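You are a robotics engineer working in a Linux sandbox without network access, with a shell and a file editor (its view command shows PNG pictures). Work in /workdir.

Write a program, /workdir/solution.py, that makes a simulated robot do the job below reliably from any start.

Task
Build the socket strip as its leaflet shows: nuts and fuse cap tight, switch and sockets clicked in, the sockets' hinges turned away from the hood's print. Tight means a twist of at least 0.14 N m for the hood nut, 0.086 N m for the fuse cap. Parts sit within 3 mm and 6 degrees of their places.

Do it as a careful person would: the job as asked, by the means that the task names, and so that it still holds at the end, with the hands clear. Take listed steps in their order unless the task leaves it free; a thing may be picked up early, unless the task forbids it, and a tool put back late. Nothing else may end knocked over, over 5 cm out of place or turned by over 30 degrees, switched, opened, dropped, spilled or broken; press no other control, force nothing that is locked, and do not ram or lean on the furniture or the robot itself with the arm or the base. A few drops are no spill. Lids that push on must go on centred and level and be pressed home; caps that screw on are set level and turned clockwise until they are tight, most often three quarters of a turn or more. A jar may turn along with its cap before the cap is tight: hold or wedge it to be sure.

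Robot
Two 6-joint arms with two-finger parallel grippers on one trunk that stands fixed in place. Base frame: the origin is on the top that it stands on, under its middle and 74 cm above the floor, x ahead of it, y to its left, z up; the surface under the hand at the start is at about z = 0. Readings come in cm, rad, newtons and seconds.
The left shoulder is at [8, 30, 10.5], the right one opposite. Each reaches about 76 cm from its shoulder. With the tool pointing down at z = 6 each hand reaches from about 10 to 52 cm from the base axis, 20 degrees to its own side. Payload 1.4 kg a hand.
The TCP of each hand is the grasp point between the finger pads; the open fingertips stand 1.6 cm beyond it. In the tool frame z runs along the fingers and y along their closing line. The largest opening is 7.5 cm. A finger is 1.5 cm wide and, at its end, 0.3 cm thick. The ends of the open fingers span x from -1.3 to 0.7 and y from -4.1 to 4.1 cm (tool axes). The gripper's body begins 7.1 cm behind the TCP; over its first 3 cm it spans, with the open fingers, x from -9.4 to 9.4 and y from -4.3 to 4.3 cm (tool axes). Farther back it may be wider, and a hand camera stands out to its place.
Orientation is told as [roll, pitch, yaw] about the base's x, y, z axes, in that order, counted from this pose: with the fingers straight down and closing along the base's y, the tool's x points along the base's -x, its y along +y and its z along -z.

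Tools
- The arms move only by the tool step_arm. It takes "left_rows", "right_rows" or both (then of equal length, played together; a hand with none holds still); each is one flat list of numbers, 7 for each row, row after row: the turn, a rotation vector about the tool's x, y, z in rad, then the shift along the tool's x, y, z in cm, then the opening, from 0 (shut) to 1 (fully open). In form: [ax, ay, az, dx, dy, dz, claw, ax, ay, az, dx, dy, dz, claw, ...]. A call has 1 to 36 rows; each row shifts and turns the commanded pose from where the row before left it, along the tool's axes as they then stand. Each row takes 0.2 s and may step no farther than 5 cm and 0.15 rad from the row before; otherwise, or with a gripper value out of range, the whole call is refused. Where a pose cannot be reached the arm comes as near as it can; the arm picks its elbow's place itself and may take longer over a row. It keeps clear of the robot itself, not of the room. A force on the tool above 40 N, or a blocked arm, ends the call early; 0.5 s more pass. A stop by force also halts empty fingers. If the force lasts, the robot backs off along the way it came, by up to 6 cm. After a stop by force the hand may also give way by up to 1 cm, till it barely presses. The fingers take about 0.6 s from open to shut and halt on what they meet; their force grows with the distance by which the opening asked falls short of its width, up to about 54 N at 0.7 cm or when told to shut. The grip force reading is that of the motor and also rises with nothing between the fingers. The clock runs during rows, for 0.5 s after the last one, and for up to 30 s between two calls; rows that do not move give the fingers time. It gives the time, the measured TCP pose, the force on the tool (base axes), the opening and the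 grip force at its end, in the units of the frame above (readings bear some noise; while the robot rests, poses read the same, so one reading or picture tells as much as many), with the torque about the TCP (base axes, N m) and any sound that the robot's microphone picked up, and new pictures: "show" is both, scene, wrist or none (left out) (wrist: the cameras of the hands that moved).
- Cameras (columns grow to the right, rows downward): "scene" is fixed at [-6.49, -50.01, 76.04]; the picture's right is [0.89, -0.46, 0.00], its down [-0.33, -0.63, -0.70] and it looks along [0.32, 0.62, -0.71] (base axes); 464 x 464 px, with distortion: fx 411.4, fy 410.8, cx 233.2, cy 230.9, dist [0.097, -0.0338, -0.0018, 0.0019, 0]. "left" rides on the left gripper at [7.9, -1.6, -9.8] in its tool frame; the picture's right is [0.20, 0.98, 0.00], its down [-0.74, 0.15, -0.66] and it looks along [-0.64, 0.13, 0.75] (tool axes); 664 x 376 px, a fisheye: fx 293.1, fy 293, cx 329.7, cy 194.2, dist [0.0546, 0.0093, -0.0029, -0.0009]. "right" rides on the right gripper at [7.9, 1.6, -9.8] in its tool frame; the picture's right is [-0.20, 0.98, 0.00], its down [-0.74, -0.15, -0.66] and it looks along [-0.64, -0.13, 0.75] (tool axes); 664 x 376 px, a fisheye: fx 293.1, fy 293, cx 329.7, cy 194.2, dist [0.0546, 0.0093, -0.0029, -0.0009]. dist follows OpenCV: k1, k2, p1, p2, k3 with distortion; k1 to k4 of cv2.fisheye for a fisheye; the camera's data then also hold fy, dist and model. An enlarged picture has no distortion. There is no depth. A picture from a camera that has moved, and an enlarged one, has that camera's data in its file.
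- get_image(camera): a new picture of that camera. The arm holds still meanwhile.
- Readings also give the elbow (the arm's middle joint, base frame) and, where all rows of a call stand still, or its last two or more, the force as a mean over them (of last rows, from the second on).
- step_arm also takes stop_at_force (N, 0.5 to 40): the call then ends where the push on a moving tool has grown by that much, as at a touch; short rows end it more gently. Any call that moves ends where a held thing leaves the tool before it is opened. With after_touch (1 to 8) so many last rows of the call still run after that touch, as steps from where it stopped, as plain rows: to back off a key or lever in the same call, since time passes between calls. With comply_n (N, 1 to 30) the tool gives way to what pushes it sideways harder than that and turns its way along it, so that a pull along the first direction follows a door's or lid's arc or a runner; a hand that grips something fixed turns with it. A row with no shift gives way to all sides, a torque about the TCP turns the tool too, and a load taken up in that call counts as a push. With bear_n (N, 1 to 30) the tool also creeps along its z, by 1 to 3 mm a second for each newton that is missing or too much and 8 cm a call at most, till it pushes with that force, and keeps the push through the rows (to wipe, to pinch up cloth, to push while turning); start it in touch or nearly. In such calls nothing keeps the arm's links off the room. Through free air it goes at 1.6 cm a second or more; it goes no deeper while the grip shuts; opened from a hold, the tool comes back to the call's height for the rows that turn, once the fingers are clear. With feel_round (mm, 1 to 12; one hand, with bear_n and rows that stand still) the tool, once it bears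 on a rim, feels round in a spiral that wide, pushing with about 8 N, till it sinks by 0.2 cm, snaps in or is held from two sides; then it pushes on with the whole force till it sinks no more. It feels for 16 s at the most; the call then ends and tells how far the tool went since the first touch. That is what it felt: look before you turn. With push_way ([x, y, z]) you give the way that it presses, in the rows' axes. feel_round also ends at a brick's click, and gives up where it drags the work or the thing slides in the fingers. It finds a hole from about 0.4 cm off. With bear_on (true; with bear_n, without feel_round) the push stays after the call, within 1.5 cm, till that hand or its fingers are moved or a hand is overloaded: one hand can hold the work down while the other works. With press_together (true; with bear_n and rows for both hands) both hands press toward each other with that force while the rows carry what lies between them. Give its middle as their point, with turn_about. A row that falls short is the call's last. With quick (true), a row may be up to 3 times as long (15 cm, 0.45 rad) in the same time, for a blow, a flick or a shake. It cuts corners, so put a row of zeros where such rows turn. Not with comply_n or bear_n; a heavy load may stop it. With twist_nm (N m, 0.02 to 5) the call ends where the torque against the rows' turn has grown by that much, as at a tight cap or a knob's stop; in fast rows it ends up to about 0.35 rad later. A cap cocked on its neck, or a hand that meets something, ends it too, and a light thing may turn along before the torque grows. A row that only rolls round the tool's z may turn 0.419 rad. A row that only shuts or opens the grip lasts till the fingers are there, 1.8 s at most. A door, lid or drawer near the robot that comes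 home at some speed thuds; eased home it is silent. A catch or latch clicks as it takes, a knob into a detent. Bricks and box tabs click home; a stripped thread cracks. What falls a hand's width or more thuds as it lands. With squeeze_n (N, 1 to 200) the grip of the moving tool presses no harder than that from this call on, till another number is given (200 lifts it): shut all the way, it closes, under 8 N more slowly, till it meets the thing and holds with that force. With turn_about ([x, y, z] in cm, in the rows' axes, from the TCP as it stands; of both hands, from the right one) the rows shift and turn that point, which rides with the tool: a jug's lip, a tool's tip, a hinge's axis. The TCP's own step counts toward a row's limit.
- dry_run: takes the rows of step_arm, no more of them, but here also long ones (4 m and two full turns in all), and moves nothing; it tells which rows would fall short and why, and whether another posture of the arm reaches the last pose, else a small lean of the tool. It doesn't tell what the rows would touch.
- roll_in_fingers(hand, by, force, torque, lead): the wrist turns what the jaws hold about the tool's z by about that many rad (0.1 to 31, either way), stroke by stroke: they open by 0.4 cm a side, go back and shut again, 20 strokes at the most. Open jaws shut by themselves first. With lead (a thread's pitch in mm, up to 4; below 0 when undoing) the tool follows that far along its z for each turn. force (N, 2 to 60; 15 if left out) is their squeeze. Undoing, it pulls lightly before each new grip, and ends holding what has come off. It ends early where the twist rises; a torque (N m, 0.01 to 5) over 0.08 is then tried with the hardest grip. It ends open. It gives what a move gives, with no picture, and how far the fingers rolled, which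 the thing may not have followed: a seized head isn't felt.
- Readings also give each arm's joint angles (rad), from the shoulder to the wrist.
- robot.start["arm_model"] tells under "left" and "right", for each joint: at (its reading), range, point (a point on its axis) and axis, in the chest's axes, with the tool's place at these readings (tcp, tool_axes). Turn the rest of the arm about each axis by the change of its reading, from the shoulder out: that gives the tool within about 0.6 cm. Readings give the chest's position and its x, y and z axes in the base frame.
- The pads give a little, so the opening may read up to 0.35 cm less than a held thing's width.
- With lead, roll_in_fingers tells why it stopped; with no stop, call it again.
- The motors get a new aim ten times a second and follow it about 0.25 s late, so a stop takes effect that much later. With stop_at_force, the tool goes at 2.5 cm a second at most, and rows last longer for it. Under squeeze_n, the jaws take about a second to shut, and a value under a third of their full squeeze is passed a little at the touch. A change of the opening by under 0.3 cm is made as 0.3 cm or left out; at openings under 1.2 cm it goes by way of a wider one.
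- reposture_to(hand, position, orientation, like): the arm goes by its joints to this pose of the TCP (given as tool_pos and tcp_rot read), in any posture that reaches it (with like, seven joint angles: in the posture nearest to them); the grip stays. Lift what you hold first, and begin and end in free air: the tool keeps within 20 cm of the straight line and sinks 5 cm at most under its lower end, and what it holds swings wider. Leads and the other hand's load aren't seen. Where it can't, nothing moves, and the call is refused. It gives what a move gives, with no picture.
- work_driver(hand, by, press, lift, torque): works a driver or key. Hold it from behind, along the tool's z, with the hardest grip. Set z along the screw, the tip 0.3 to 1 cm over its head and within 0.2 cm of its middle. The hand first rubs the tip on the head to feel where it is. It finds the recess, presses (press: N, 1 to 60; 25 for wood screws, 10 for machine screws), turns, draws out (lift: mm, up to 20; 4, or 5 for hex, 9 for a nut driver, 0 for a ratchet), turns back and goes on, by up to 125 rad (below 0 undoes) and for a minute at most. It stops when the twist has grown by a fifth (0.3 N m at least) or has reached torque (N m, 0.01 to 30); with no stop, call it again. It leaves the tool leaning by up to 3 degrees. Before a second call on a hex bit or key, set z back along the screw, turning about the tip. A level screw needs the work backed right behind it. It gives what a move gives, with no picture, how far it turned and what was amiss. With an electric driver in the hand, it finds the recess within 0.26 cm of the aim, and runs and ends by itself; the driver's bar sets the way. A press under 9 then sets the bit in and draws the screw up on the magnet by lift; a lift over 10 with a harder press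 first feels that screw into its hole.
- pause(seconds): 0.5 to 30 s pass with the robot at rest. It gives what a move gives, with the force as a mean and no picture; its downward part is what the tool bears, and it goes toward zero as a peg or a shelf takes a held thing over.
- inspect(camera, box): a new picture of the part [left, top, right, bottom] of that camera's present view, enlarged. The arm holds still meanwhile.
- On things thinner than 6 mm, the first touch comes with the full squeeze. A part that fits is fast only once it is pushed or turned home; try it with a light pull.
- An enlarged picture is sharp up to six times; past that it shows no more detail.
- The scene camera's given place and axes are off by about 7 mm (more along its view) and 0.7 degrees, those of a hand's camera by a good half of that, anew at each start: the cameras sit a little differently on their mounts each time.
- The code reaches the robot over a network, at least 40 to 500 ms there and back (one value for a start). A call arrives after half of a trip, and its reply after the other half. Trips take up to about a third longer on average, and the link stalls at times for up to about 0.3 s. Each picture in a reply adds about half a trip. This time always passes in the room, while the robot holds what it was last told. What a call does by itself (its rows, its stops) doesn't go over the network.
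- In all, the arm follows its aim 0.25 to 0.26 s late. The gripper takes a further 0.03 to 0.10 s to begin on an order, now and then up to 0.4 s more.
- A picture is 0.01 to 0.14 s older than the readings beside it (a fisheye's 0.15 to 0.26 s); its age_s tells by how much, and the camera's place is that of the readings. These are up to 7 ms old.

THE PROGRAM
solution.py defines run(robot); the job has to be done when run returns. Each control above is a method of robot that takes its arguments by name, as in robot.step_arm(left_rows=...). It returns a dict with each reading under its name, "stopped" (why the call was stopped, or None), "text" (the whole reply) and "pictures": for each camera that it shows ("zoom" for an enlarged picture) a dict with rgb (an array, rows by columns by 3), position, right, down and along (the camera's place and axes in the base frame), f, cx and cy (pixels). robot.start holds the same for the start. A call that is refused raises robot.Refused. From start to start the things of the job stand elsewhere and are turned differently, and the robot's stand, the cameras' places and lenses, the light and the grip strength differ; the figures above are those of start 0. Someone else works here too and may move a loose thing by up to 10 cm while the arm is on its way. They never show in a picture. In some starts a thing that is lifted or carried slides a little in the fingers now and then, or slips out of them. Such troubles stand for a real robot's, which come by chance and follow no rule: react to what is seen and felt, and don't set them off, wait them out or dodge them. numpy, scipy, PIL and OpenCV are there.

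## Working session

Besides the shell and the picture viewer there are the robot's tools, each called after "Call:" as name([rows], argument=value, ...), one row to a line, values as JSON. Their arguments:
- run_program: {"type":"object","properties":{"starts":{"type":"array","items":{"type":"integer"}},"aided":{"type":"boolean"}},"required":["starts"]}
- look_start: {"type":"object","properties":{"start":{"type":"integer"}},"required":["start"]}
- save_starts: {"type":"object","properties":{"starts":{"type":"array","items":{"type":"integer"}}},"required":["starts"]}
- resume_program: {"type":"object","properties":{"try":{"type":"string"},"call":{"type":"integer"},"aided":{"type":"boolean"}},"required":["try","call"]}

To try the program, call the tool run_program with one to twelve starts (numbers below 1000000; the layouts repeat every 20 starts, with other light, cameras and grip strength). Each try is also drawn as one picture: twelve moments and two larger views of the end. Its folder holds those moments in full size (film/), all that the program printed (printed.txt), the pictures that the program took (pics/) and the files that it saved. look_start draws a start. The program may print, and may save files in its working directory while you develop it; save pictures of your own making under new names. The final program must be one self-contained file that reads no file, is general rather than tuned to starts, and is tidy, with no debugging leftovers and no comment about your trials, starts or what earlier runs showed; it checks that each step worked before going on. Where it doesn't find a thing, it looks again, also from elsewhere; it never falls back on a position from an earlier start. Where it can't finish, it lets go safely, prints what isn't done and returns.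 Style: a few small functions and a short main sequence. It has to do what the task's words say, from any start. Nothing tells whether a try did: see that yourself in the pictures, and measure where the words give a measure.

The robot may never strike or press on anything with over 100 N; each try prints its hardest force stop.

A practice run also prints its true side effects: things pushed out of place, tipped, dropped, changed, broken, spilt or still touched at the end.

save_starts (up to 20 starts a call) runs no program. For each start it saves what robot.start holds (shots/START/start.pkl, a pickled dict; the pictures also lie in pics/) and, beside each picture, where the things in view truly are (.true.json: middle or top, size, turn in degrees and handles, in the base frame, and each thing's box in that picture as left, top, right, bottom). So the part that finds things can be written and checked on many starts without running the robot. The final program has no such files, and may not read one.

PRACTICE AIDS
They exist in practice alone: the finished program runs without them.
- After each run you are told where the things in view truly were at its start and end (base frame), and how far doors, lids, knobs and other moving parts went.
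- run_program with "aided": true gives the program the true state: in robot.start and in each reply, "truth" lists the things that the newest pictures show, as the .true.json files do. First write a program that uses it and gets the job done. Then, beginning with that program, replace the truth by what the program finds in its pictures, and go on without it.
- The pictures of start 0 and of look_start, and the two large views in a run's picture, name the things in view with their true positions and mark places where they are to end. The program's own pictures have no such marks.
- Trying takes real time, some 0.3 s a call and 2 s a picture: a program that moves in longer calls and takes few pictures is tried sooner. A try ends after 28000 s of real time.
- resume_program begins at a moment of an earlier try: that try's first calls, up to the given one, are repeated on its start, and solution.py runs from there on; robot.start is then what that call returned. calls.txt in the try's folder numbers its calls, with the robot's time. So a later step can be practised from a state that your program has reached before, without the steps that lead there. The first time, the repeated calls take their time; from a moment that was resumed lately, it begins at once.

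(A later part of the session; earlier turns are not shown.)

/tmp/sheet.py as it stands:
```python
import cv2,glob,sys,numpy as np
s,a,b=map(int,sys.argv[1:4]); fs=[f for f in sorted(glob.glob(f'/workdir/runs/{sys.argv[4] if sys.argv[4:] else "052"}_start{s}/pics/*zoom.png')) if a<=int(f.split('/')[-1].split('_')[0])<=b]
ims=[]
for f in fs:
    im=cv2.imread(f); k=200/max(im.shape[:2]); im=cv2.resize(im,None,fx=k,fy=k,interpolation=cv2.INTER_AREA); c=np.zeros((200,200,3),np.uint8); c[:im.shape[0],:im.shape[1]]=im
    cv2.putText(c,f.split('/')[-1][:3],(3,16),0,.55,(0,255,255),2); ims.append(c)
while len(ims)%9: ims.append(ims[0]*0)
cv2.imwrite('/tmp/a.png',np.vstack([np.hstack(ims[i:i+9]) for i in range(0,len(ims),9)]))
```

View /tmp/a.png

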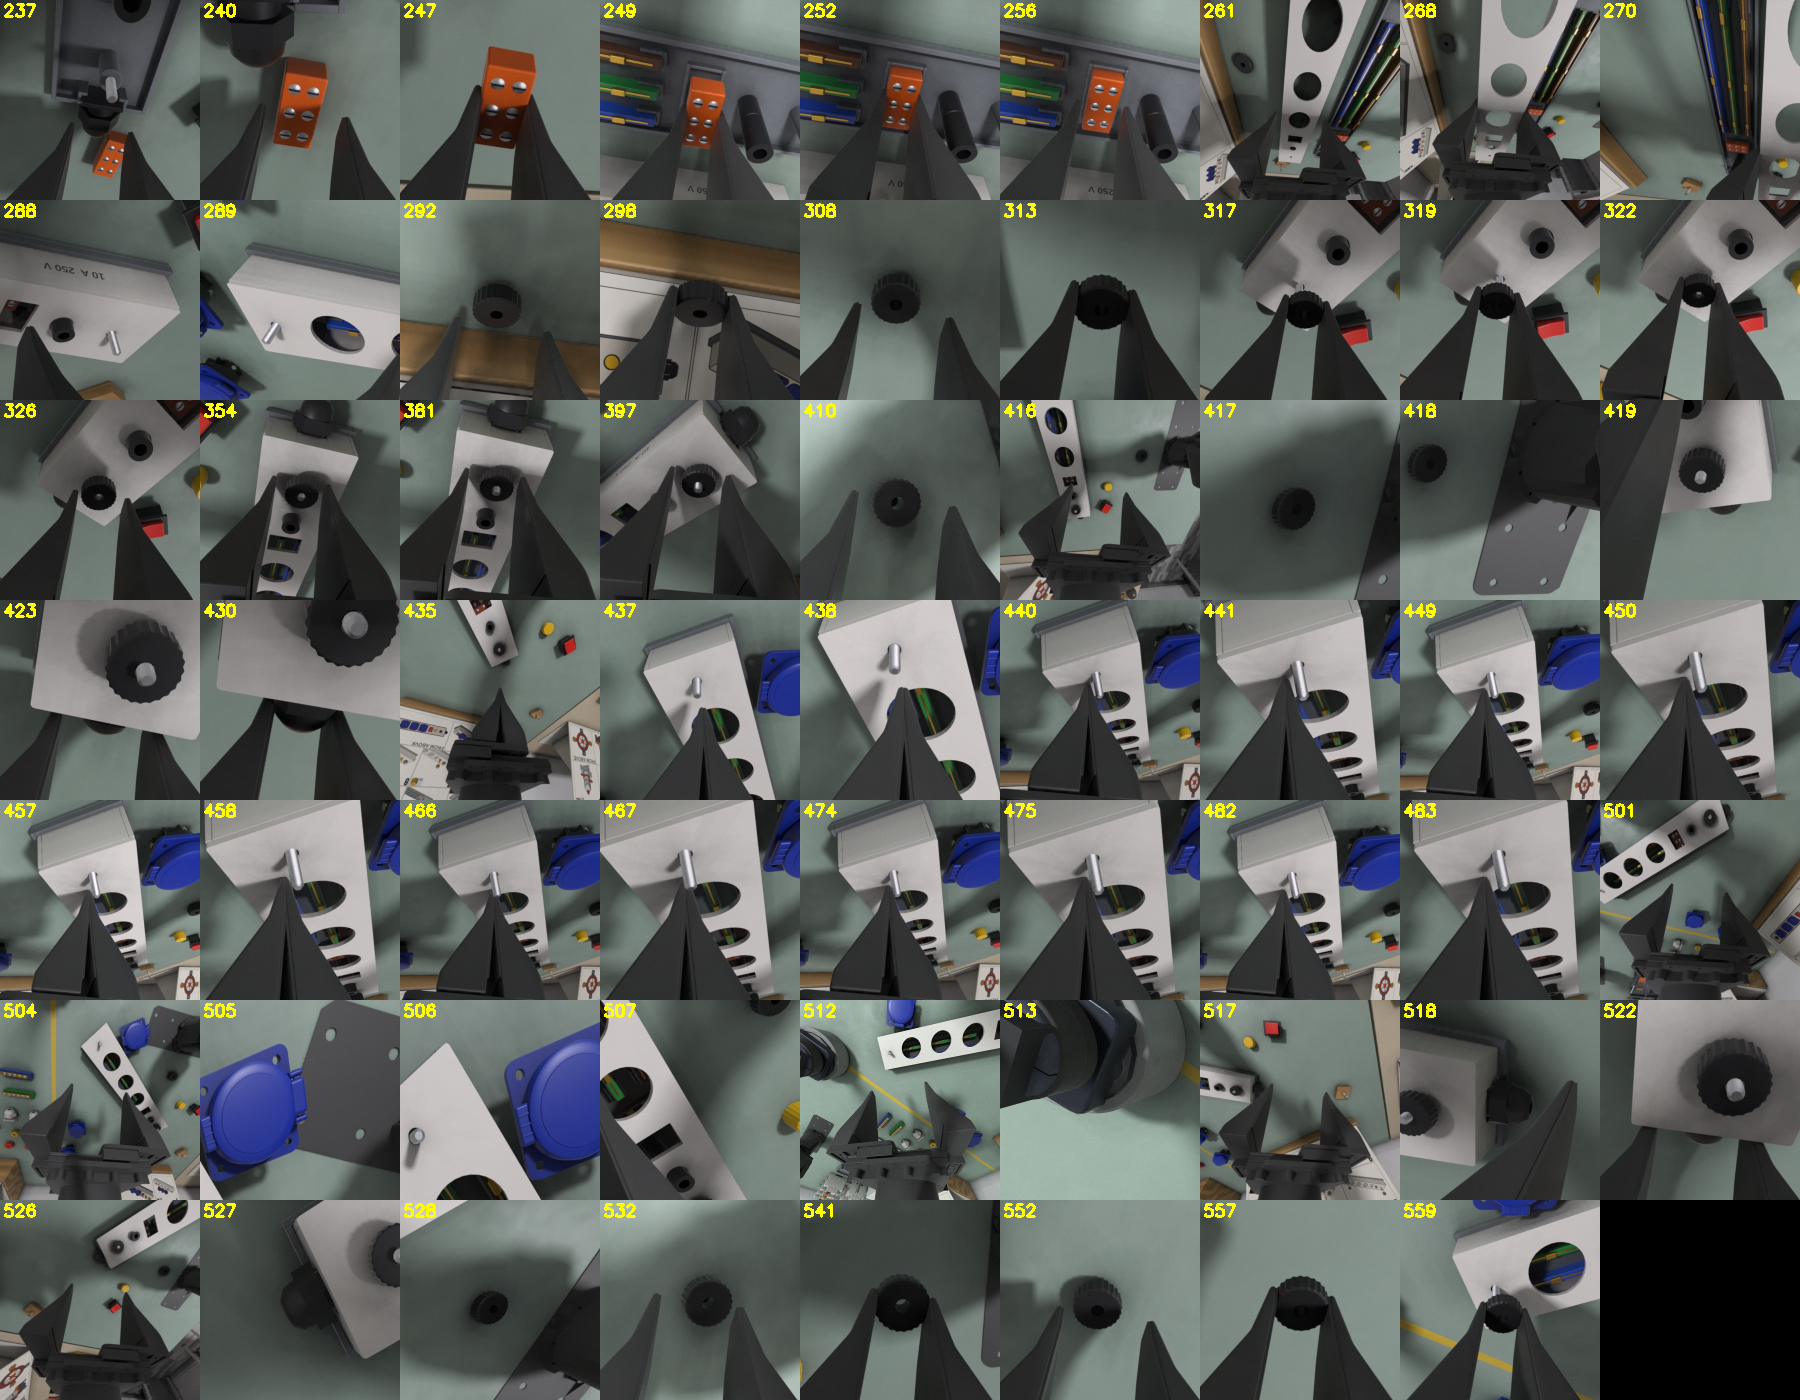

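View /workdir/runs/053_start413/film.png

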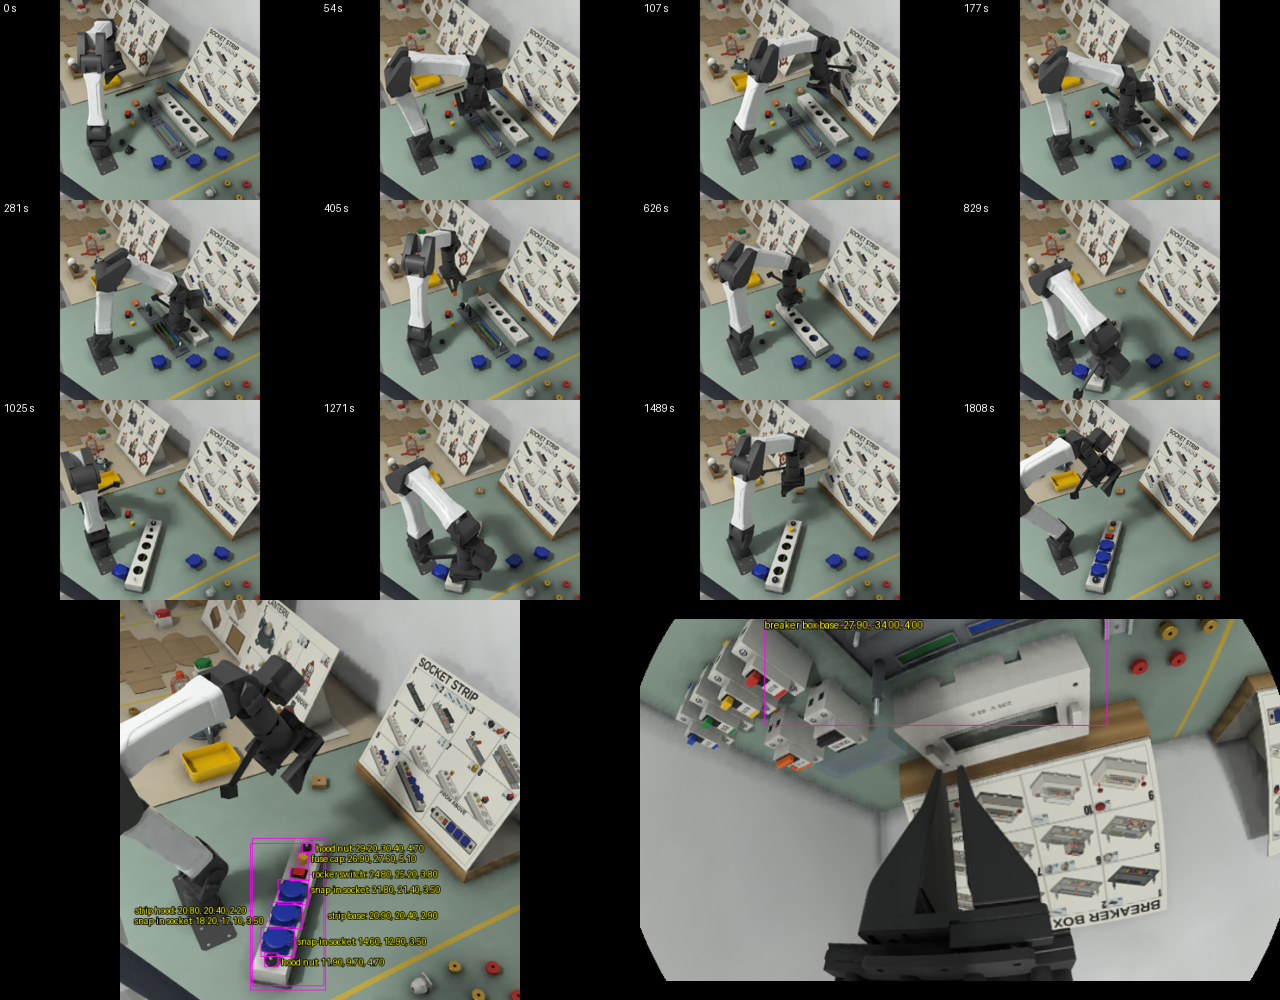

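```bash
cd /workdir && cat src/k_search.py src/h_scene.py && sed -n 1,58p src/f_parts.py
```

```text
# ---------------------------------------------------------------- finding things

# The order in which parts are looked for: those that could be taken for others come first.
SEARCH_ORDER = ["hood", "socket", "switch", "block", "cap", "holder", "bar", "gland", "nut"]
WORK_AREA = (-26, 2.5, 0), np.array([26, 34.5])  # its middle, from the leaflet's foot, and half its size
EYE_HEIGHT = 26


def viewpoints(scene, points, earlier, arms):
    """Arms and tool poses for looking at points on the table: the best first, and not as pictures were taken before."""
    middle, options = np.mean(points, axis=0) * [1, 1, 0], []
    for arm, yaw, tilt, side in itertools.product(arms, range(0, 360, 20), (-15, 0, 15, 30, 45), (-0.45, 0, 0.45)):
        tool = pointing((0, 0, 0), yaw, tilt)
        ray = (tool @ arm.mount)[:3, :3] @ (side, -0.45, 1)
        tool = shift(*middle + EYE_HEIGHT * ray / ray[2] - (tool @ arm.mount)[:3, 3]) @ tool
        tool = shift(z=max(CRUISE + 1 - lowest(arm, tool), 0)) @ tool
        if arm.room(tool) > ROOM and norm((tool[:3, 3] - arm.chain.foot)[:2]) > 21:
            across, down, depth = apply(inv(tool @ arm.mount), points).T
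            angles, hidden = arm.solve(tool), arm.load is not None and arm.load.kind == "hood" and not side
            cost = 25 * (1 - (ray[2] / norm(ray)) ** 4) + 12 * np.hypot(across / depth, 1.8 * (down / depth + 0.45)).max()
            cost += sum(15 * max(1 - norm(angles - picture.read), 0) for picture in earlier if picture.arm is arm)
            cost += 2 * norm(angles - arm.read) + 50 * (hidden or load_gap(arm, angles) < 9)
            options.append((cost, arm, tool))
    return [option[1:] for option in sorted(options, key=lambda option: option[0])]


def view(scene, points, earlier=(), arms=None):
    """A list with a wide picture of points on the table; it is empty if no hand can get there."""
    arms = arms or [arm for arm in scene.arms if arm.load] or scene.arms
    for arm, tool in viewpoints(scene, points, earlier, arms)[:12]:
        if clearance(scene, arm.load, tool, WIDEST) == 1 and can_reach(arm, tool, WIDEST):
            with contextlib.suppress(Failure):
                open_on_way(arm, arm.opening if arm.load else WIDEST)
                travel(arm, tool)
            return [arm.picture(apply(arm.tool @ arm.mount, (0, 0, 10)), 1000)]
    return []


def search(scene, part, hints=()):
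    """Look for a part where it was or seems to be, then all over the work area; returns the pictures that this took."""
    part = scene.holder if part is scene.fuse and not part.fallen else part
    near = [] if part.frame is None else [part.ends(part.frame)] * 3
    pictures, least = [], GOOD if part is scene.strip else SURE
    for points in near + [[spot] for spot in [*hints, *scene.spots * 2]]:
        for _ in range(3):
            latest = view(scene, points, pictures)
            pictures += latest
            fit = latest and scene.spot(latest, part, np.mean(points, axis=0), 18, closely=not part.is_long)
            if not fit or fit.quality < least - 0.12:
                break
            if fit.quality > least and clarity(latest[0], part, fit.frame) > 0.1 or fit.quality > SURE and scene.is_known(part):
                scene.place(part, fit.frame, pictures[-2:])
                return pictures
            points = part.ends(fit.frame)
    raise Failure(f"the {part.name} is not to be seen")


def find_workplace(scene, pictures):
    """The workplace reaches from the yellow line on the base's right to the wooden foot of the leaflet behind it."""
    x, y = scene.strip.frame[:2, 3]
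    ahead, right = level_grid((x + 10, y - 14), (x + 36, y + 14), 0), level_grid((x - 15, y - 44), (x + 15, y - 18), 0)
    wood, yellow = likeness(pictures, ahead, WOOD).mean(0), likeness(pictures, right, YELLOW).mean(1)
    rise = wood[GRID:] - wood[:-GRID]
    if min(rise.max(), yellow.max()) < 0.08:
        raise Failure("the bounds of the workplace are not to be seen")
    scene.set_workplace(shift(ahead[0, rise.argmax(), 0] + 0.2, right[yellow.argmax(), 0, 1] + 31.1))


def find_part(scene, pictures, part):
    """Find a part in pictures of the work area. Black ones, which look like shadows, always get a closer look."""
    middle, reach = apply(scene.workplace, WORK_AREA[0]), WORK_AREA[1]
    fit = scene.spot(pictures, part, middle, reach)
    if fit.quality > SURE and SIGNS[part.name][0] != BLACK:
        return scene.place(part, fit.frame, pictures)
    frames = [fit.frame] if fit.quality > FAIR else []
    frames += [tries[0] for _, tries in likely_places(pictures, part, middle[:2], reach, scene.obstacles(but=part))[:4]]
    search(scene, part, [apply(frame, part.centre) for frame in frames])


def survey(scene):
    """Find the base, look over the work area round it and note where the parts are."""
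    for arm in scene.arms:
        arm.reset_aim()
        park(arm)
        if not any(find_fingers(arm.picture(arm.tool[:3, 3], radius)) for radius in (5.6, 7, 4.8)):
            raise Failure(f"the {arm.hand} camera does not show its fingers")
    scene.spots = [(32, y, 0) for y in (20, 5, 35, -10, 50, -25)]
    pictures = search(scene, scene.strip)
    rows = [[(x, y, 0) for x in (-18, -2, 14)][::way] for y, way in ((28, 1), (10, -1), (-8, 1), (-26, -1))]
    scene.spots = list(scene.strip.frame[:3, 3] + np.vstack(rows))
    for count, spot in enumerate(scene.spots[::-1]):
        pictures += view(scene, [spot], arms=scene.arms[1:] if count < 3 else scene.arms)
    scene.place(scene.strip, scene.strip.frame, pictures)
    find_workplace(scene, pictures)
    for part in (part for kind in SEARCH_ORDER for part in scene.parts if part.kind == kind):
        find_part(scene, pictures, part)
    for picture in pictures:
        picture.update()
    find_workplace(scene, pictures)


def confirm(scene, arm, part, least):
    """Look closely at a part under the hand and correct its place; returns whether it was seen there."""
    in_holder = part is scene.fuse and not part.fallen and part.frame[2, 3] < 1
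    part = scene.holder if in_holder else part
    picture = arm.picture(part.middle, max(part.radius + 1.5, 4.5))
    if part.fallen:
        fit = scene.match(picture, part.body, leeway(0.6, 6))
        if fit.quality > least:
            part.lie(fit.frame, picture.eye)
        if part.fallen:
            return fit.quality > least
    scene.calibration.forget(part, 0.4, 4)
    fit = scene.match(picture, part.body, scene.calibration.expect(picture, part)[1])
    if part.frame[2, 3] < 0.2 and part.radius < 4:
        rival = scene.spot([picture], part, part.middle, 2.5)
        if rival.quality > max(fit.quality + 0.015, least) and not part.is_near(rival.frame, 0.5, 10):
            fit, part.frame = rival, flat(rival.frame)
    if fit.quality > least:
        scene.measure(picture, part, FAIR)
        scene.make_room(part)
    if in_holder:
        scene.fuse.frame = part.frame @ shift(z=0.4)
    return fit.quality > least
# ---------------------------------------------------------------- what is known of the workplace


class Scene:
    """The arms and the parts. Parts that are seated become one shape with the strip."""

    def __init__(self, robot):
        self.robot = robot
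        self.arms = [Arm(robot, hand) for hand in ("left", "right")]
        self.arms[0].partner, self.arms[1].partner = self.arms[::-1]
        self.strip, self.holder = Part("base", base_shape(), 360), Part("holder", holder_shape(), 90)
        self.kit = kit()
        self.fuse = next(part for part in self.kit if part.kind == "fuse")
        self.parts = [self.strip, self.holder, *self.kit]
        self.calibration = Calibration(self.arms, self.parts)
        self.seated, self.spots = [], []
        self.set_workplace(None)

    def set_workplace(self, frame):
        """Note where the leaflet stands, and with it all else that is fixed."""
        self.workplace, self.fixtures = frame, []
        for shapes, place in ((mount_shapes(), shift()), (workplace_shapes(), frame)):
            for shape in shapes if place is not None else []:
                self.fixtures.append(Part("fixture", shape, 360))
                self.fixtures[-1].frame = place

    def make_room(self, part):
        """The leaflet's foot cannot be where a part has been seen to stand."""
        x, y, _ = apply(inv(self.workplace) @ part.frame, part.shape.points).T
        self.set_workplace(self.workplace @ shift(np.clip(x[abs(y) < 21].max(initial=-1) + 0.1, 0, 1)))

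    def lying(self, but=None):
        """The parts that are known to be on the table."""
        held = [arm.load for arm in self.arms]
        return [part for part in self.parts if part.frame is not None and part is not but and part not in held]

    def is_known(self, part):
        """Whether this is the strip and the work on it has begun."""
        return part is self.strip and self.workplace is not None

    def obstacles(self, but):
        return self.lying(but) + self.fixtures

    def seat(self, part):
        self.seated.append(part)
        part.frame = None
        solids = [moved(each.seat, solid) for each in self.seated for solid in each.shape.solids]
        self.strip.shape = Shape(solids + base_shape().solids)
        if part.kind == "hood":
            self.strip.name = "strip"

    def around(self, picture, body):
        """The bodies that may hide a body in the picture, or show behind it."""
        arm = picture.arm
        bodies = [part.body for part in self.lying()]
        if arm.load:
            bodies.append(Body(arm.load.shape, picture.tool @ arm.grip))
        low, high = picture.bounds(body)
        near = [picture.fingers]
        for other in bodies:
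            first, last = picture.bounds(other)
            if other.shape is not body.shape and (first < high).all() and (last > low).all():
                near.append(other)
        return near

    def match(self, picture, body, spread):
        """Fit a body whose pose has this covariance: roughly first if it may be far off."""
        others, prior, size = self.around(picture, body), body.frame, np.ptp(body.shape.points, axis=0).max()
        reach = min(2.5 * np.sqrt(np.diag(spread)[:3].max()), size / 2 + 0.3, 4)
        if reach > 0.6:
            body = body._replace(frame=slide(picture, body, others, reach))
        swing = size * np.sqrt(spread[5, 5]) * picture.f / norm(prior[:3, 3] - picture.eye)
        fit = refine(picture, body, others, prior, spread, (40, 28, 20, 12, 6, 3)[0 if size < 10 and swing > 25 else 2:])
        if size > 10:
            way = scan(picture, body._replace(frame=fit.frame), others, 0, 6)
            if abs(way[0, 3]) > 0.1:
                rival = refine(picture, body._replace(frame=fit.frame @ way), others, prior @ way, spread)
                fit = rival if rival.quality > fit.quality + 0.02 * abs(way[0, 3]) else fit
        return fit

    def measure(self, picture, part, least=GOOD):
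        """Fit a part where it is thought to be; a good fit corrects its place and the arm's error."""
        spread, level = self.calibration.expect(picture, part)[1], np.diag([1, 1, 1, 0.15, 0.15, 1])
        fits = [self.match(picture, part.body, each) for each in (spread, level @ spread @ level)]
        # A lean or a jump must fit clearly better than none, as edges that run side by side are easily mixed up.
        offs = np.array([twist(inv(part.frame) @ fit.frame) for fit in fits])
        doubts = 0.012 * norm(offs[:, 3:5] / np.sqrt(np.diag(spread)[3:5]), axis=1) + 0.02 * np.maximum(abs(offs[:, 0]) - 1, 0)
        fit = fits[np.argmax([fit.quality for fit in fits] - doubts)]
        seen = inv(picture.tool) @ fit.frame
        if fit.quality > least:
            if not part.is_near(fit.frame, 0.9, 8):
                self.calibration.forget(part, 3, 10)
            self.calibration.learn(picture, part, fit)
        return fit._replace(frame=picture.tool @ seen)

    def spot(self, pictures, part, middle, reach, closely=False):
        """The best fit of a part that stands within reach of the middle; closely, in a new picture of each likely place."""
        found, others = [(0, Fit(None, 0, 0, None))], [other for other in self.obstacles(but=part) if other.frame[2, 3] < 0.2]
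        places = likely_places(pictures, part, middle[:2], reach, others)[:3 if closely else 8]
        if self.is_known(part):
            places = [(score, [frame for frame in frames if abs(heading(inv(part.frame) @ frame)) <= 90])
                      for score, frames in [(places[0][0] if places else 0, [part.frame]), *places]]
        for score, frames in places:
            if score + SURE < max(merit for merit, _ in found) - 0.2:
                break
            picture = max(pictures, key=lambda picture: clarity(picture, part, frames[0]))
            if closely:
                picture = picture.arm.picture(apply(frames[0], part.centre), part.radius + 2.5)
            doubt = np.degrees(self.calibration.doubt(picture.arm))
            spread = leeway([0.5, 0.5, 0.12 + 0.3 * doubt], [1 + doubt, 1 + doubt, 3 if part.is_long else 10])
            if part.fallen:
                frames, spread = part.fallen_frames(frames[0]), leeway([0.8, 0.8, 0.5], 7)
            fit = best(self.match(picture, Body(part.shape, frame), spread) for frame in frames)
            if fit.count > 12 and not any(within(other, other.frame, apply(fit.frame, part.centre), 0) for other in others):
                found.append((score + fit.quality, fit))
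        return max(found, key=lambda pair: pair[0])[1]

    def place(self, part, frame, pictures):
        """Take a part to stand at about the frame, and measure it in the pictures that show it."""
        self.calibration.forget(part, 3, 10)
        if part.fallen:
            return part.lie(frame, pictures[-1].eye)
        part.frame = flat(frame)
        for picture in sorted(pictures, key=lambda picture: -clarity(picture, part, part.frame))[:8]:
            if (visibility(picture, apply(part.frame, part.shape.points)[None]) > 0.1).mean() > 0.75:
                self.measure(picture, part)
                for each in pictures:
                    each.update()
        if part is self.holder:
            self.fuse.frame = part.frame @ shift(z=0.4)
# ---------------------------------------------------------------- the parts and where they are


class Part:
    """A part of the kit. It is at frame; seat is its place on the strip, and it looks the same each symmetry degrees."""

    def __init__(self, kind, shape, symmetry, seat=None, name=None):
        self.kind, self.name, self.shape, self.symmetry, self.seat = kind, name or kind, shape, symmetry, seat
        self.low, self.high = shape.points.min(0), shape.points.max(0)
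        self.centre, self.radius = (self.low + self.high) / 2, norm(shape.points[:, :2], axis=1).max()
        self.is_long = self.radius > 4
        self.frame = None
        self.held_to_fit = False  # whether it was last taken in a grip that can seat it
        self.entered, self.missed = False, False  # whether it has been left in its seat, and has not been seen there
        self.fallen = False  # whether it may lie any way up

    @property
    def body(self):
        return Body(self.shape, self.frame)

    @property
    def middle(self):
        return apply(self.frame, self.centre)

    @property
    def top(self):
        return apply(self.frame, self.shape.points)[:, 2].max()

    @property
    def is_tipped(self):
        return self.frame[2, 2] < 0.8

    def ends(self, frame):
        return apply(frame, [(x, 0, self.high[2] / 2) for x in (self.low[0], self.high[0])])

    def is_near(self, frame, distance, degrees):
        turn, period = heading(inv(self.frame) @ frame), self.symmetry or 1
        return norm((frame - self.frame)[:2, 3]) < distance and abs((turn + period / 2) % period - period / 2) < degrees

    def fallen_frames(self, frame):
        """The ways in which the part may have come to lie where it would stand at the frame."""
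        if self.is_long:
            yaws, rests = range(0, self.symmetry, 180), [spin(x=roll) for roll in (0, 15, -15, 90, -90)]
        else:
            tipped = spin(y=67 if self.kind == "socket" else 87)
            yaws, rests = range(0, 360, 30), [shift(), *(tipped @ spin(z=side) for side in range(0, self.symmetry or 1, 90))]
        for rest in rests:
            (x, y, _), low = apply(rest, self.centre), apply(rest, [*self.shape.points, (0, 0, 0)])[:, 2].min()
            yield from (frame @ shift(*self.centre[:2]) @ spin(z=yaw) @ shift(-x, -y, -low) @ rest for yaw in yaws)

    def lie(self, frame, eye):
        """Take a fallen part to be at the frame; if that is nearly on the table, its distance from the eye is corrected."""
        heights, ray = apply(frame, self.shape.points)[:, 2], apply(frame, self.centre) - eye
        self.fallen = np.abs(heights - self.shape.points[:, 2]).max() > 0.5
        self.frame = shift(*-ray / ray[2] * heights.min() * (heights.min() < 0.6)) @ frame if self.fallen else flat(frame)


def kit():
```

```bash
cd /workdir && cat src/g_top.py; sed -n 1,60p src/d_vision.py; python3 - <<'E'
import cv2,numpy as np
ims=[]
for n in (410,417,418,532):
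    im=cv2.imread(f'/workdir/runs/053_start413/pics/{n}_zoom.png'); print(n,im.shape); im=cv2.resize(im,(400,400)); ims.append(im)
cv2.imwrite('/tmp/a.png',np.hstack(ims))
E
```

```text
# ---------------------------------------------------------------- spotting parts by colour, as seen from above

GRID = 3  # points per cm
# The colour by which each part is spotted, and the height at which it shows.
SIGNS = {"base": (FLOOR, 0.4), "hood": (WHITE, 3.6), "strip": (WHITE, 3.9), "socket": (NAVY, 3.1),
         "switch": (RED, 2.4), "block": (ORANGE, 1.3), "cap": (YELLOW, 1.3), "holder": (WOOD, 1.2),
         "gland": (BLACK, 1.5), "nut": (BLACK, 1), "fuse": (GLASS, 0.5),
         **{f"{name} bar": (colour, 0.6) for name, (_, colour) in LANES.items()}}


def tones(colours):
    """Two hues, which shadows leave alone, and the brightness of colours."""
    return np.log(np.asarray(colours, np.float32) + 8) @ np.float32([[1, 0, 1 / 3], [-1, -1, 1 / 3], [0, 1, 1 / 3]])


def level_grid(low, high, z):
    return np.stack(np.meshgrid(*[np.arange(a, b, 1 / GRID) for a, b in zip(low, high)], z), -1)[:, :, 0]


def visibility(picture, points):
    """How well a picture shows each point of a grid: best from right above, not at all behind the hand."""
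    way = points - picture.eye
    free = cv2.remap(picture.free, picture.pixels(points).astype(np.float32), None, cv2.INTER_NEAREST)
    return free * (way @ picture.frame[:3, 2] > 1) * (way[..., 2] / norm(way, axis=2)) ** 4


def clarity(picture, part, frame):
    """How well a picture would show the part at the frame; above 0.1 only with both its ends in view."""
    return (visibility(picture, part.ends(frame)[None]).min()
            + 0.1 * visibility(picture, apply(frame, part.shape.points)[None]).mean())


def likeness(pictures, points, colour):
    """How much each point of a grid has the colour, from 0 to 1."""
    key, total, weights = tones(colour), 0, 1e-4
    tolerance = np.r_[[0.025 + 0.46 * norm((key - tones(MAT))[:2])] * 2, 0.8]
    for picture in pictures:
        seen = cv2.remap(picture.tones, picture.pixels(points).astype(np.float32), None, cv2.INTER_LINEAR)
        weight = visibility(picture, points) ** 2
        total, weights = total + weight * np.exp(-np.square((seen - key) / tolerance).sum(2)), weights + weight
    return np.float32(total / weights)


def within(part, frame, points, margin):
    """Which points lie over or under a part that is at the frame."""
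    local = apply(inv(frame), points)[..., :2]
    return ((local > part.low[:2] - margin) & (local < part.high[:2] + margin)).all(-1)


def stencil(patch, yaw):
    """A filter that counts for the footprint of a patch of points at the yaw, and against the ring round it."""
    half = int((norm(patch[:, :2], axis=1).max() + 2) * GRID)
    inside = np.zeros((2 * half + 1,) * 2, np.uint8)
    corners = apply(spin(z=yaw), patch)[:, :2] * GRID + half
    cv2.fillConvexPoly(inside, cv2.convexHull(np.int32(corners * 16)), 1, shift=4)
    away = cv2.distanceTransform(1 - inside, cv2.DIST_L2, 3) / GRID
    ring = (away > 0.7) & (away < 1.8)
    return np.float32(inside / inside.sum() - ring / ring.sum())


def likely_places(pictures, part, middle, reach, others):
    """The few places within reach of the middle that look most like the part: a score and frames to try for each."""
    colour, height = SIGNS[part.name]
    patch = np.vstack([solid.points for solid in part.shape.solids if solid.colour == colour])
    centre = (patch.min(0) + patch.max(0)) / 2 * [1, 1, 0]
    points = level_grid(middle - reach - part.radius, middle + reach + part.radius, height)
    field = likeness(pictures, points, colour)
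    for other in others:
        field[within(other, other.frame, points, 0.1)] = 0
    yaws, step = (np.arange(0, 180, 3), 180) if part.is_long else ([0, 45, 90, 135], 30)
    scores = np.array([cv2.filter2D(field, -1, stencil(patch - centre, yaw), borderType=cv2.BORDER_CONSTANT) for yaw in yaws])
    best = scores.max(0) * (np.abs(points[..., :2] - middle) < reach).all(2)
    places, least = [], max(0.4 * best.max(), 0.08)
    while len(places) < 8 and best.max() > least:
        at = np.unravel_index(best.argmax(), best.shape)
        place = shift(*points[at][:2]) @ spin(z=yaws[scores[:, at[0], at[1]].argmax()])
        places.append((best[at], [place @ spin(z=turn) @ shift(*-centre) for turn in range(0, part.symmetry or 1, step)]))
        best[within(part, place @ shift(*-centre), points, 1)] = 0
    return places
# ---------------------------------------------------------------- fitting shapes to pictures

Body = namedtuple("Body", "shape frame blind", defaults=[False])
Outline = namedtuple("Outline", "points normals contrast")
Fit = namedtuple("Fit", "frame quality count info")
# Shares of a shape's edges, lengthwise and across, that a picture bears out.
FAINT, FAIR, GOOD, SURE = 0.18, 0.25, 0.35, 0.45
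VIVID = np.float32(2.5 * np.eye(3) - 0.5)  # hue counts for more than brightness, which shadows change


def vivid(colours):
    """Colours on a scale on which edges keep most of their size in shadow."""
    return 185 * np.log(np.float32(colours) + 60) @ VIVID


class Picture:
    """An enlarged picture with its pinhole camera."""

    def __init__(self, data, frame):
        self.frame, self.rgb = frame, data["rgb"]
        self.f, self.centre = data["f"], np.array([data["cx"], data["cy"]])
        self.size = np.array(self.rgb.shape[1::-1])

    @property
    def eye(self):
        return self.frame[:3, 3]

    def pixels(self, points):
        seen = apply(inv(self.frame), points)
        return self.centre + self.f * seen[..., :2] / np.maximum(seen[..., 2:], 0.5)

    def rays(self, pixels):
        flat = (pixels - self.centre) / self.f
        return np.c_[flat, np.ones(len(flat))] @ self.frame[:3, :3].T

    def bounds(self, body):
        pixels = self.pixels(apply(body.frame, body.shape.points))
        return np.clip(pixels.min(0) - 20, 0, self.size), np.clip(pixels.max(0) + 20, 0, self.size)

    def holds(self, pixels, margin=4):
        return ((pixels > margin) & (pixels < self.size - 1 - margin)).all(-1)

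    @functools.lru_cache(6)
    def gradients(self, step=1):
        """Colour steps across and down the picture shrunk by step, in grey levels of a sharp edge."""
        gain = np.float32(130 / np.clip(np.median(self.rgb), 70, 190))
        smooth = cv2.GaussianBlur(vivid(gain * self.rgb), (0, 0), 0.9 * step)[::step, ::step]
        return [cv2.Sobel(smooth, -1, *way, scale=0.42) for way in ((1, 0), (0, 1))]

    def steps(self, edges, pixels):
        """The colour step of the expected kind across each outline point, for each of a row of pixels."""
        across, down = (cv2.remap(g, np.float32(pixels), None, cv2.INTER_LINEAR) for g in self.gradients())
        steps = across * edges.normals[:, None, :1] + down * edges.normals[:, None, 1:]
        return np.einsum("nsc,nc->ns", steps, edges.contrast / norm(edges.contrast, axis=1, keepdims=True))


def outline(picture, body, others, spacing=5.0, limit=900):
    """Points on a body's visible edges, with the colour step that is expected across each."""
    shape, frame = body.shape, body.frame
    ends = shape.drawn_edges(apply(inv(frame), picture.eye))
410 (664, 664, 3)
417 (664, 664, 3)
418 (664, 664, 3)
532 (664, 664, 3)
```

View /tmp/a.png

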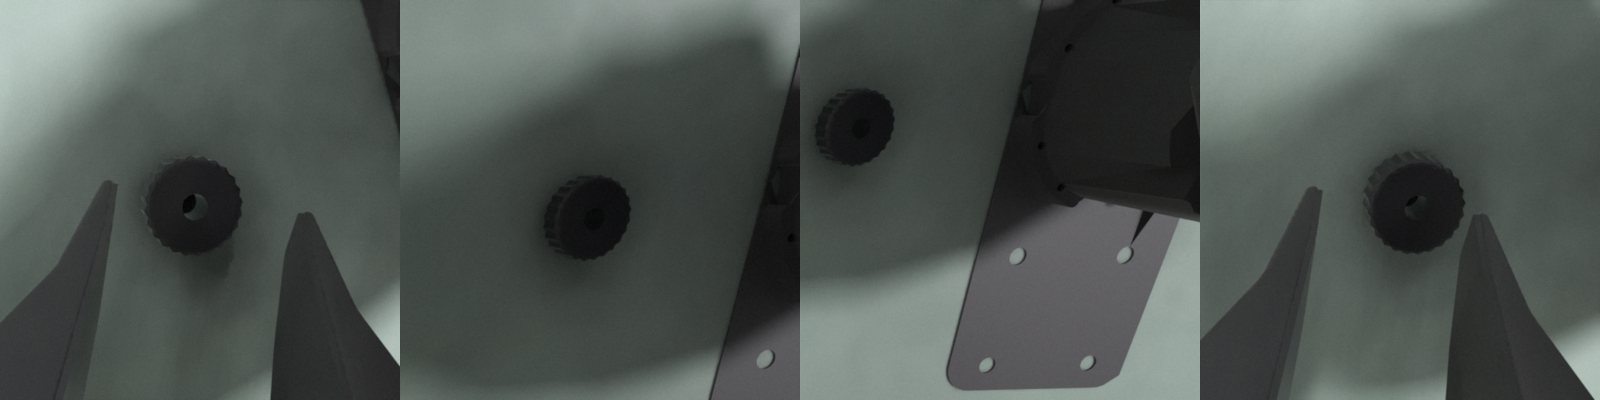

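```bash
cd /workdir && export OMP_NUM_THREADS=1 && grep -n "within(\|\.low\b\|\.high\b" src/*.py | cut -c1-170; sed -n '/^class Shape/,/def drawn/p' src/b_solids.py; python3 /tmp/sheet.py 419 140 215 053 && cp /tmp/a.png /tmp/b1.png && python3 /tmp/sheet.py 412 235 300 053 && cp /tmp/a.png /tmp/b2.png && python3 /tmp/sheet.py 416 180 250 053 && python3 -c "
import cv2,numpy as np
cv2.imwrite('/tmp/a.png',np.vstack([cv2.imread(f) for f in ('/tmp/b1.png','/tmp/b2.png','/tmp/a.png')]))"
```

```text
src/e_arm.py:36:        self.low, self.high = np.array(model["range"])[JOINTS].T
src/e_arm.py:148:        room = np.minimum(angles - self.chain.low, self.chain.high - angles).min()
src/e_arm.py:154:        for goal in np.clip(route, self.chain.low + 0.003, self.chain.high - 0.003):
src/e_arm.py:186:        self.aim = np.clip(route[-1], self.chain.low + 0.003, self.chain.high - 0.003)
src/f_parts.py:9:        self.low, self.high = shape.points.min(0), shape.points.max(0)
src/f_parts.py:10:        self.centre, self.radius = (self.low + self.high) / 2, norm(shape.points[:, :2], axis=1).max()
src/f_parts.py:34:        return apply(frame, [(x, 0, self.high[2] / 2) for x in (self.low[0], self.high[0])])
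src/f_parts.py:116:        length, width, _ = part.high - part.low
src/g_top.py:44:def within(part, frame, points, margin):
src/g_top.py:47:    return ((local > part.low[:2] - margin) & (local < part.high[:2] + margin)).all(-1)
src/g_top.py:69:        field[within(other, other.frame, points, 0.1)] = 0
src/g_top.py:78:        best[within(part, place @ shift(*-centre), points, 1)] = 0
src/h_scene.py:114:            if fit.count > 12 and not any(within(other, other.frame, apply(fit.frame, part.centre), 0) for other in others):
src/j_plan.py:122:        outside = np.maximum(other.low - local, local - other.high)[..., :2]
src/j_plan.py:136:        holds = [Hold(part.centre, yaw, (part.high - part.low)[0 if yaw % 180 else 1]) for yaw in range(0, 360, 90)]
src/j_plan.py:167:    return norm(local - np.clip(local, arm.load.low, arm.load.high), axis=1).min()
src/l_work.py:25:    picture = arm.picture(apply(arm.tool @ arm.grip, (part.low + part.high) / 2), max(part.radius + 1.5, 4))
src/n_fasten.py:30:        frame = goal @ shift(z=lift * (low + high) / 2) @ pose(turn=(0, lift * (low - high) / (2 * part.high[0]), 0))
class Shape:
    """Convex solids with their edges and a ray caster. A hole is cut out of the solids before it."""

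    def __init__(self, solids):
        self.solids = solids
        self.points = np.vstack([solid.points for solid in solids])
        planes, owner, edges, first = [], [], [], 0
        for index, solid in enumerate(solids):
            hull = ConvexHull(solid.points)
            faces = hull.equations
            same = (faces[:, :3] @ faces[:, :3].T > 1 - 1e-7).argmax(1)
            kept, face = np.unique(same, return_inverse=True)
            for i, neighbours in enumerate(hull.neighbors):
                for corner, j in enumerate(neighbours):
                    if face[i] < face[j]:
                        ends = first + np.delete(hull.simplices[i], corner)
                        edges.append([*ends, len(planes) + face[i], len(planes) + face[j]])
            planes += list(faces[kept])
            owner += [index] * len(kept)
            first += len(solid.points)
        self.planes, self.owner, self.edges = np.array(planes), np.array(owner), np.array(edges)
        self.starts = np.searchsorted(self.owner, np.arange(len(solids)))
        self.holes = np.array([solid.hole for solid in solids])
        self.colours = np.array([solid.colour for solid in solids], float)

    def cast(self, frame, eye, rays):
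        """Depth and shaded colour that each ray from the eye meets, the shape being at frame."""
        eye, rays = apply(inv(frame), eye), (rays @ frame[:3, :3]).astype(np.float32)
        rate = rays @ self.planes[:, :3].T.astype(np.float32)
        rate[rate == 0] = 1e-9
        depth = -(self.planes @ np.r_[eye, 1]).astype(np.float32) / rate
        enter = np.maximum.reduceat(np.where(rate < 0, depth, 0), self.starts, axis=1)
        leave = np.minimum.reduceat(np.where(rate > 0, depth, 1e6), self.starts, axis=1)
        met, wall = enter.copy(), np.tile(np.arange(len(self.solids)), (len(rays), 1))
        for h in np.flatnonzero(self.holes):
            inside = (met[:, :h] > enter[:, [h]] - 1e-3) & (met[:, :h] < leave[:, [h]])
            met[:, :h], wall[:, :h] = np.where(inside, leave[:, [h]], met[:, :h]), np.where(inside, h, wall[:, :h])
        met[(met > leave - 1e-3) | self.holes] = 1e6
        rows, nearest = np.arange(len(rays)), met.argmin(1)
        met, wall = met[rows, nearest], wall[rows, nearest]
        face = np.where(self.owner == wall[:, None], np.abs(depth - met[:, None]), 1e9).argmin(1)
        upward = np.clip(self.planes[face, :3] @ frame[2, :3], 0, 1)
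        return met, self.colours[wall] * (0.62 + 0.38 * upward[:, None])

    def drawn_edges(self, eye):
```

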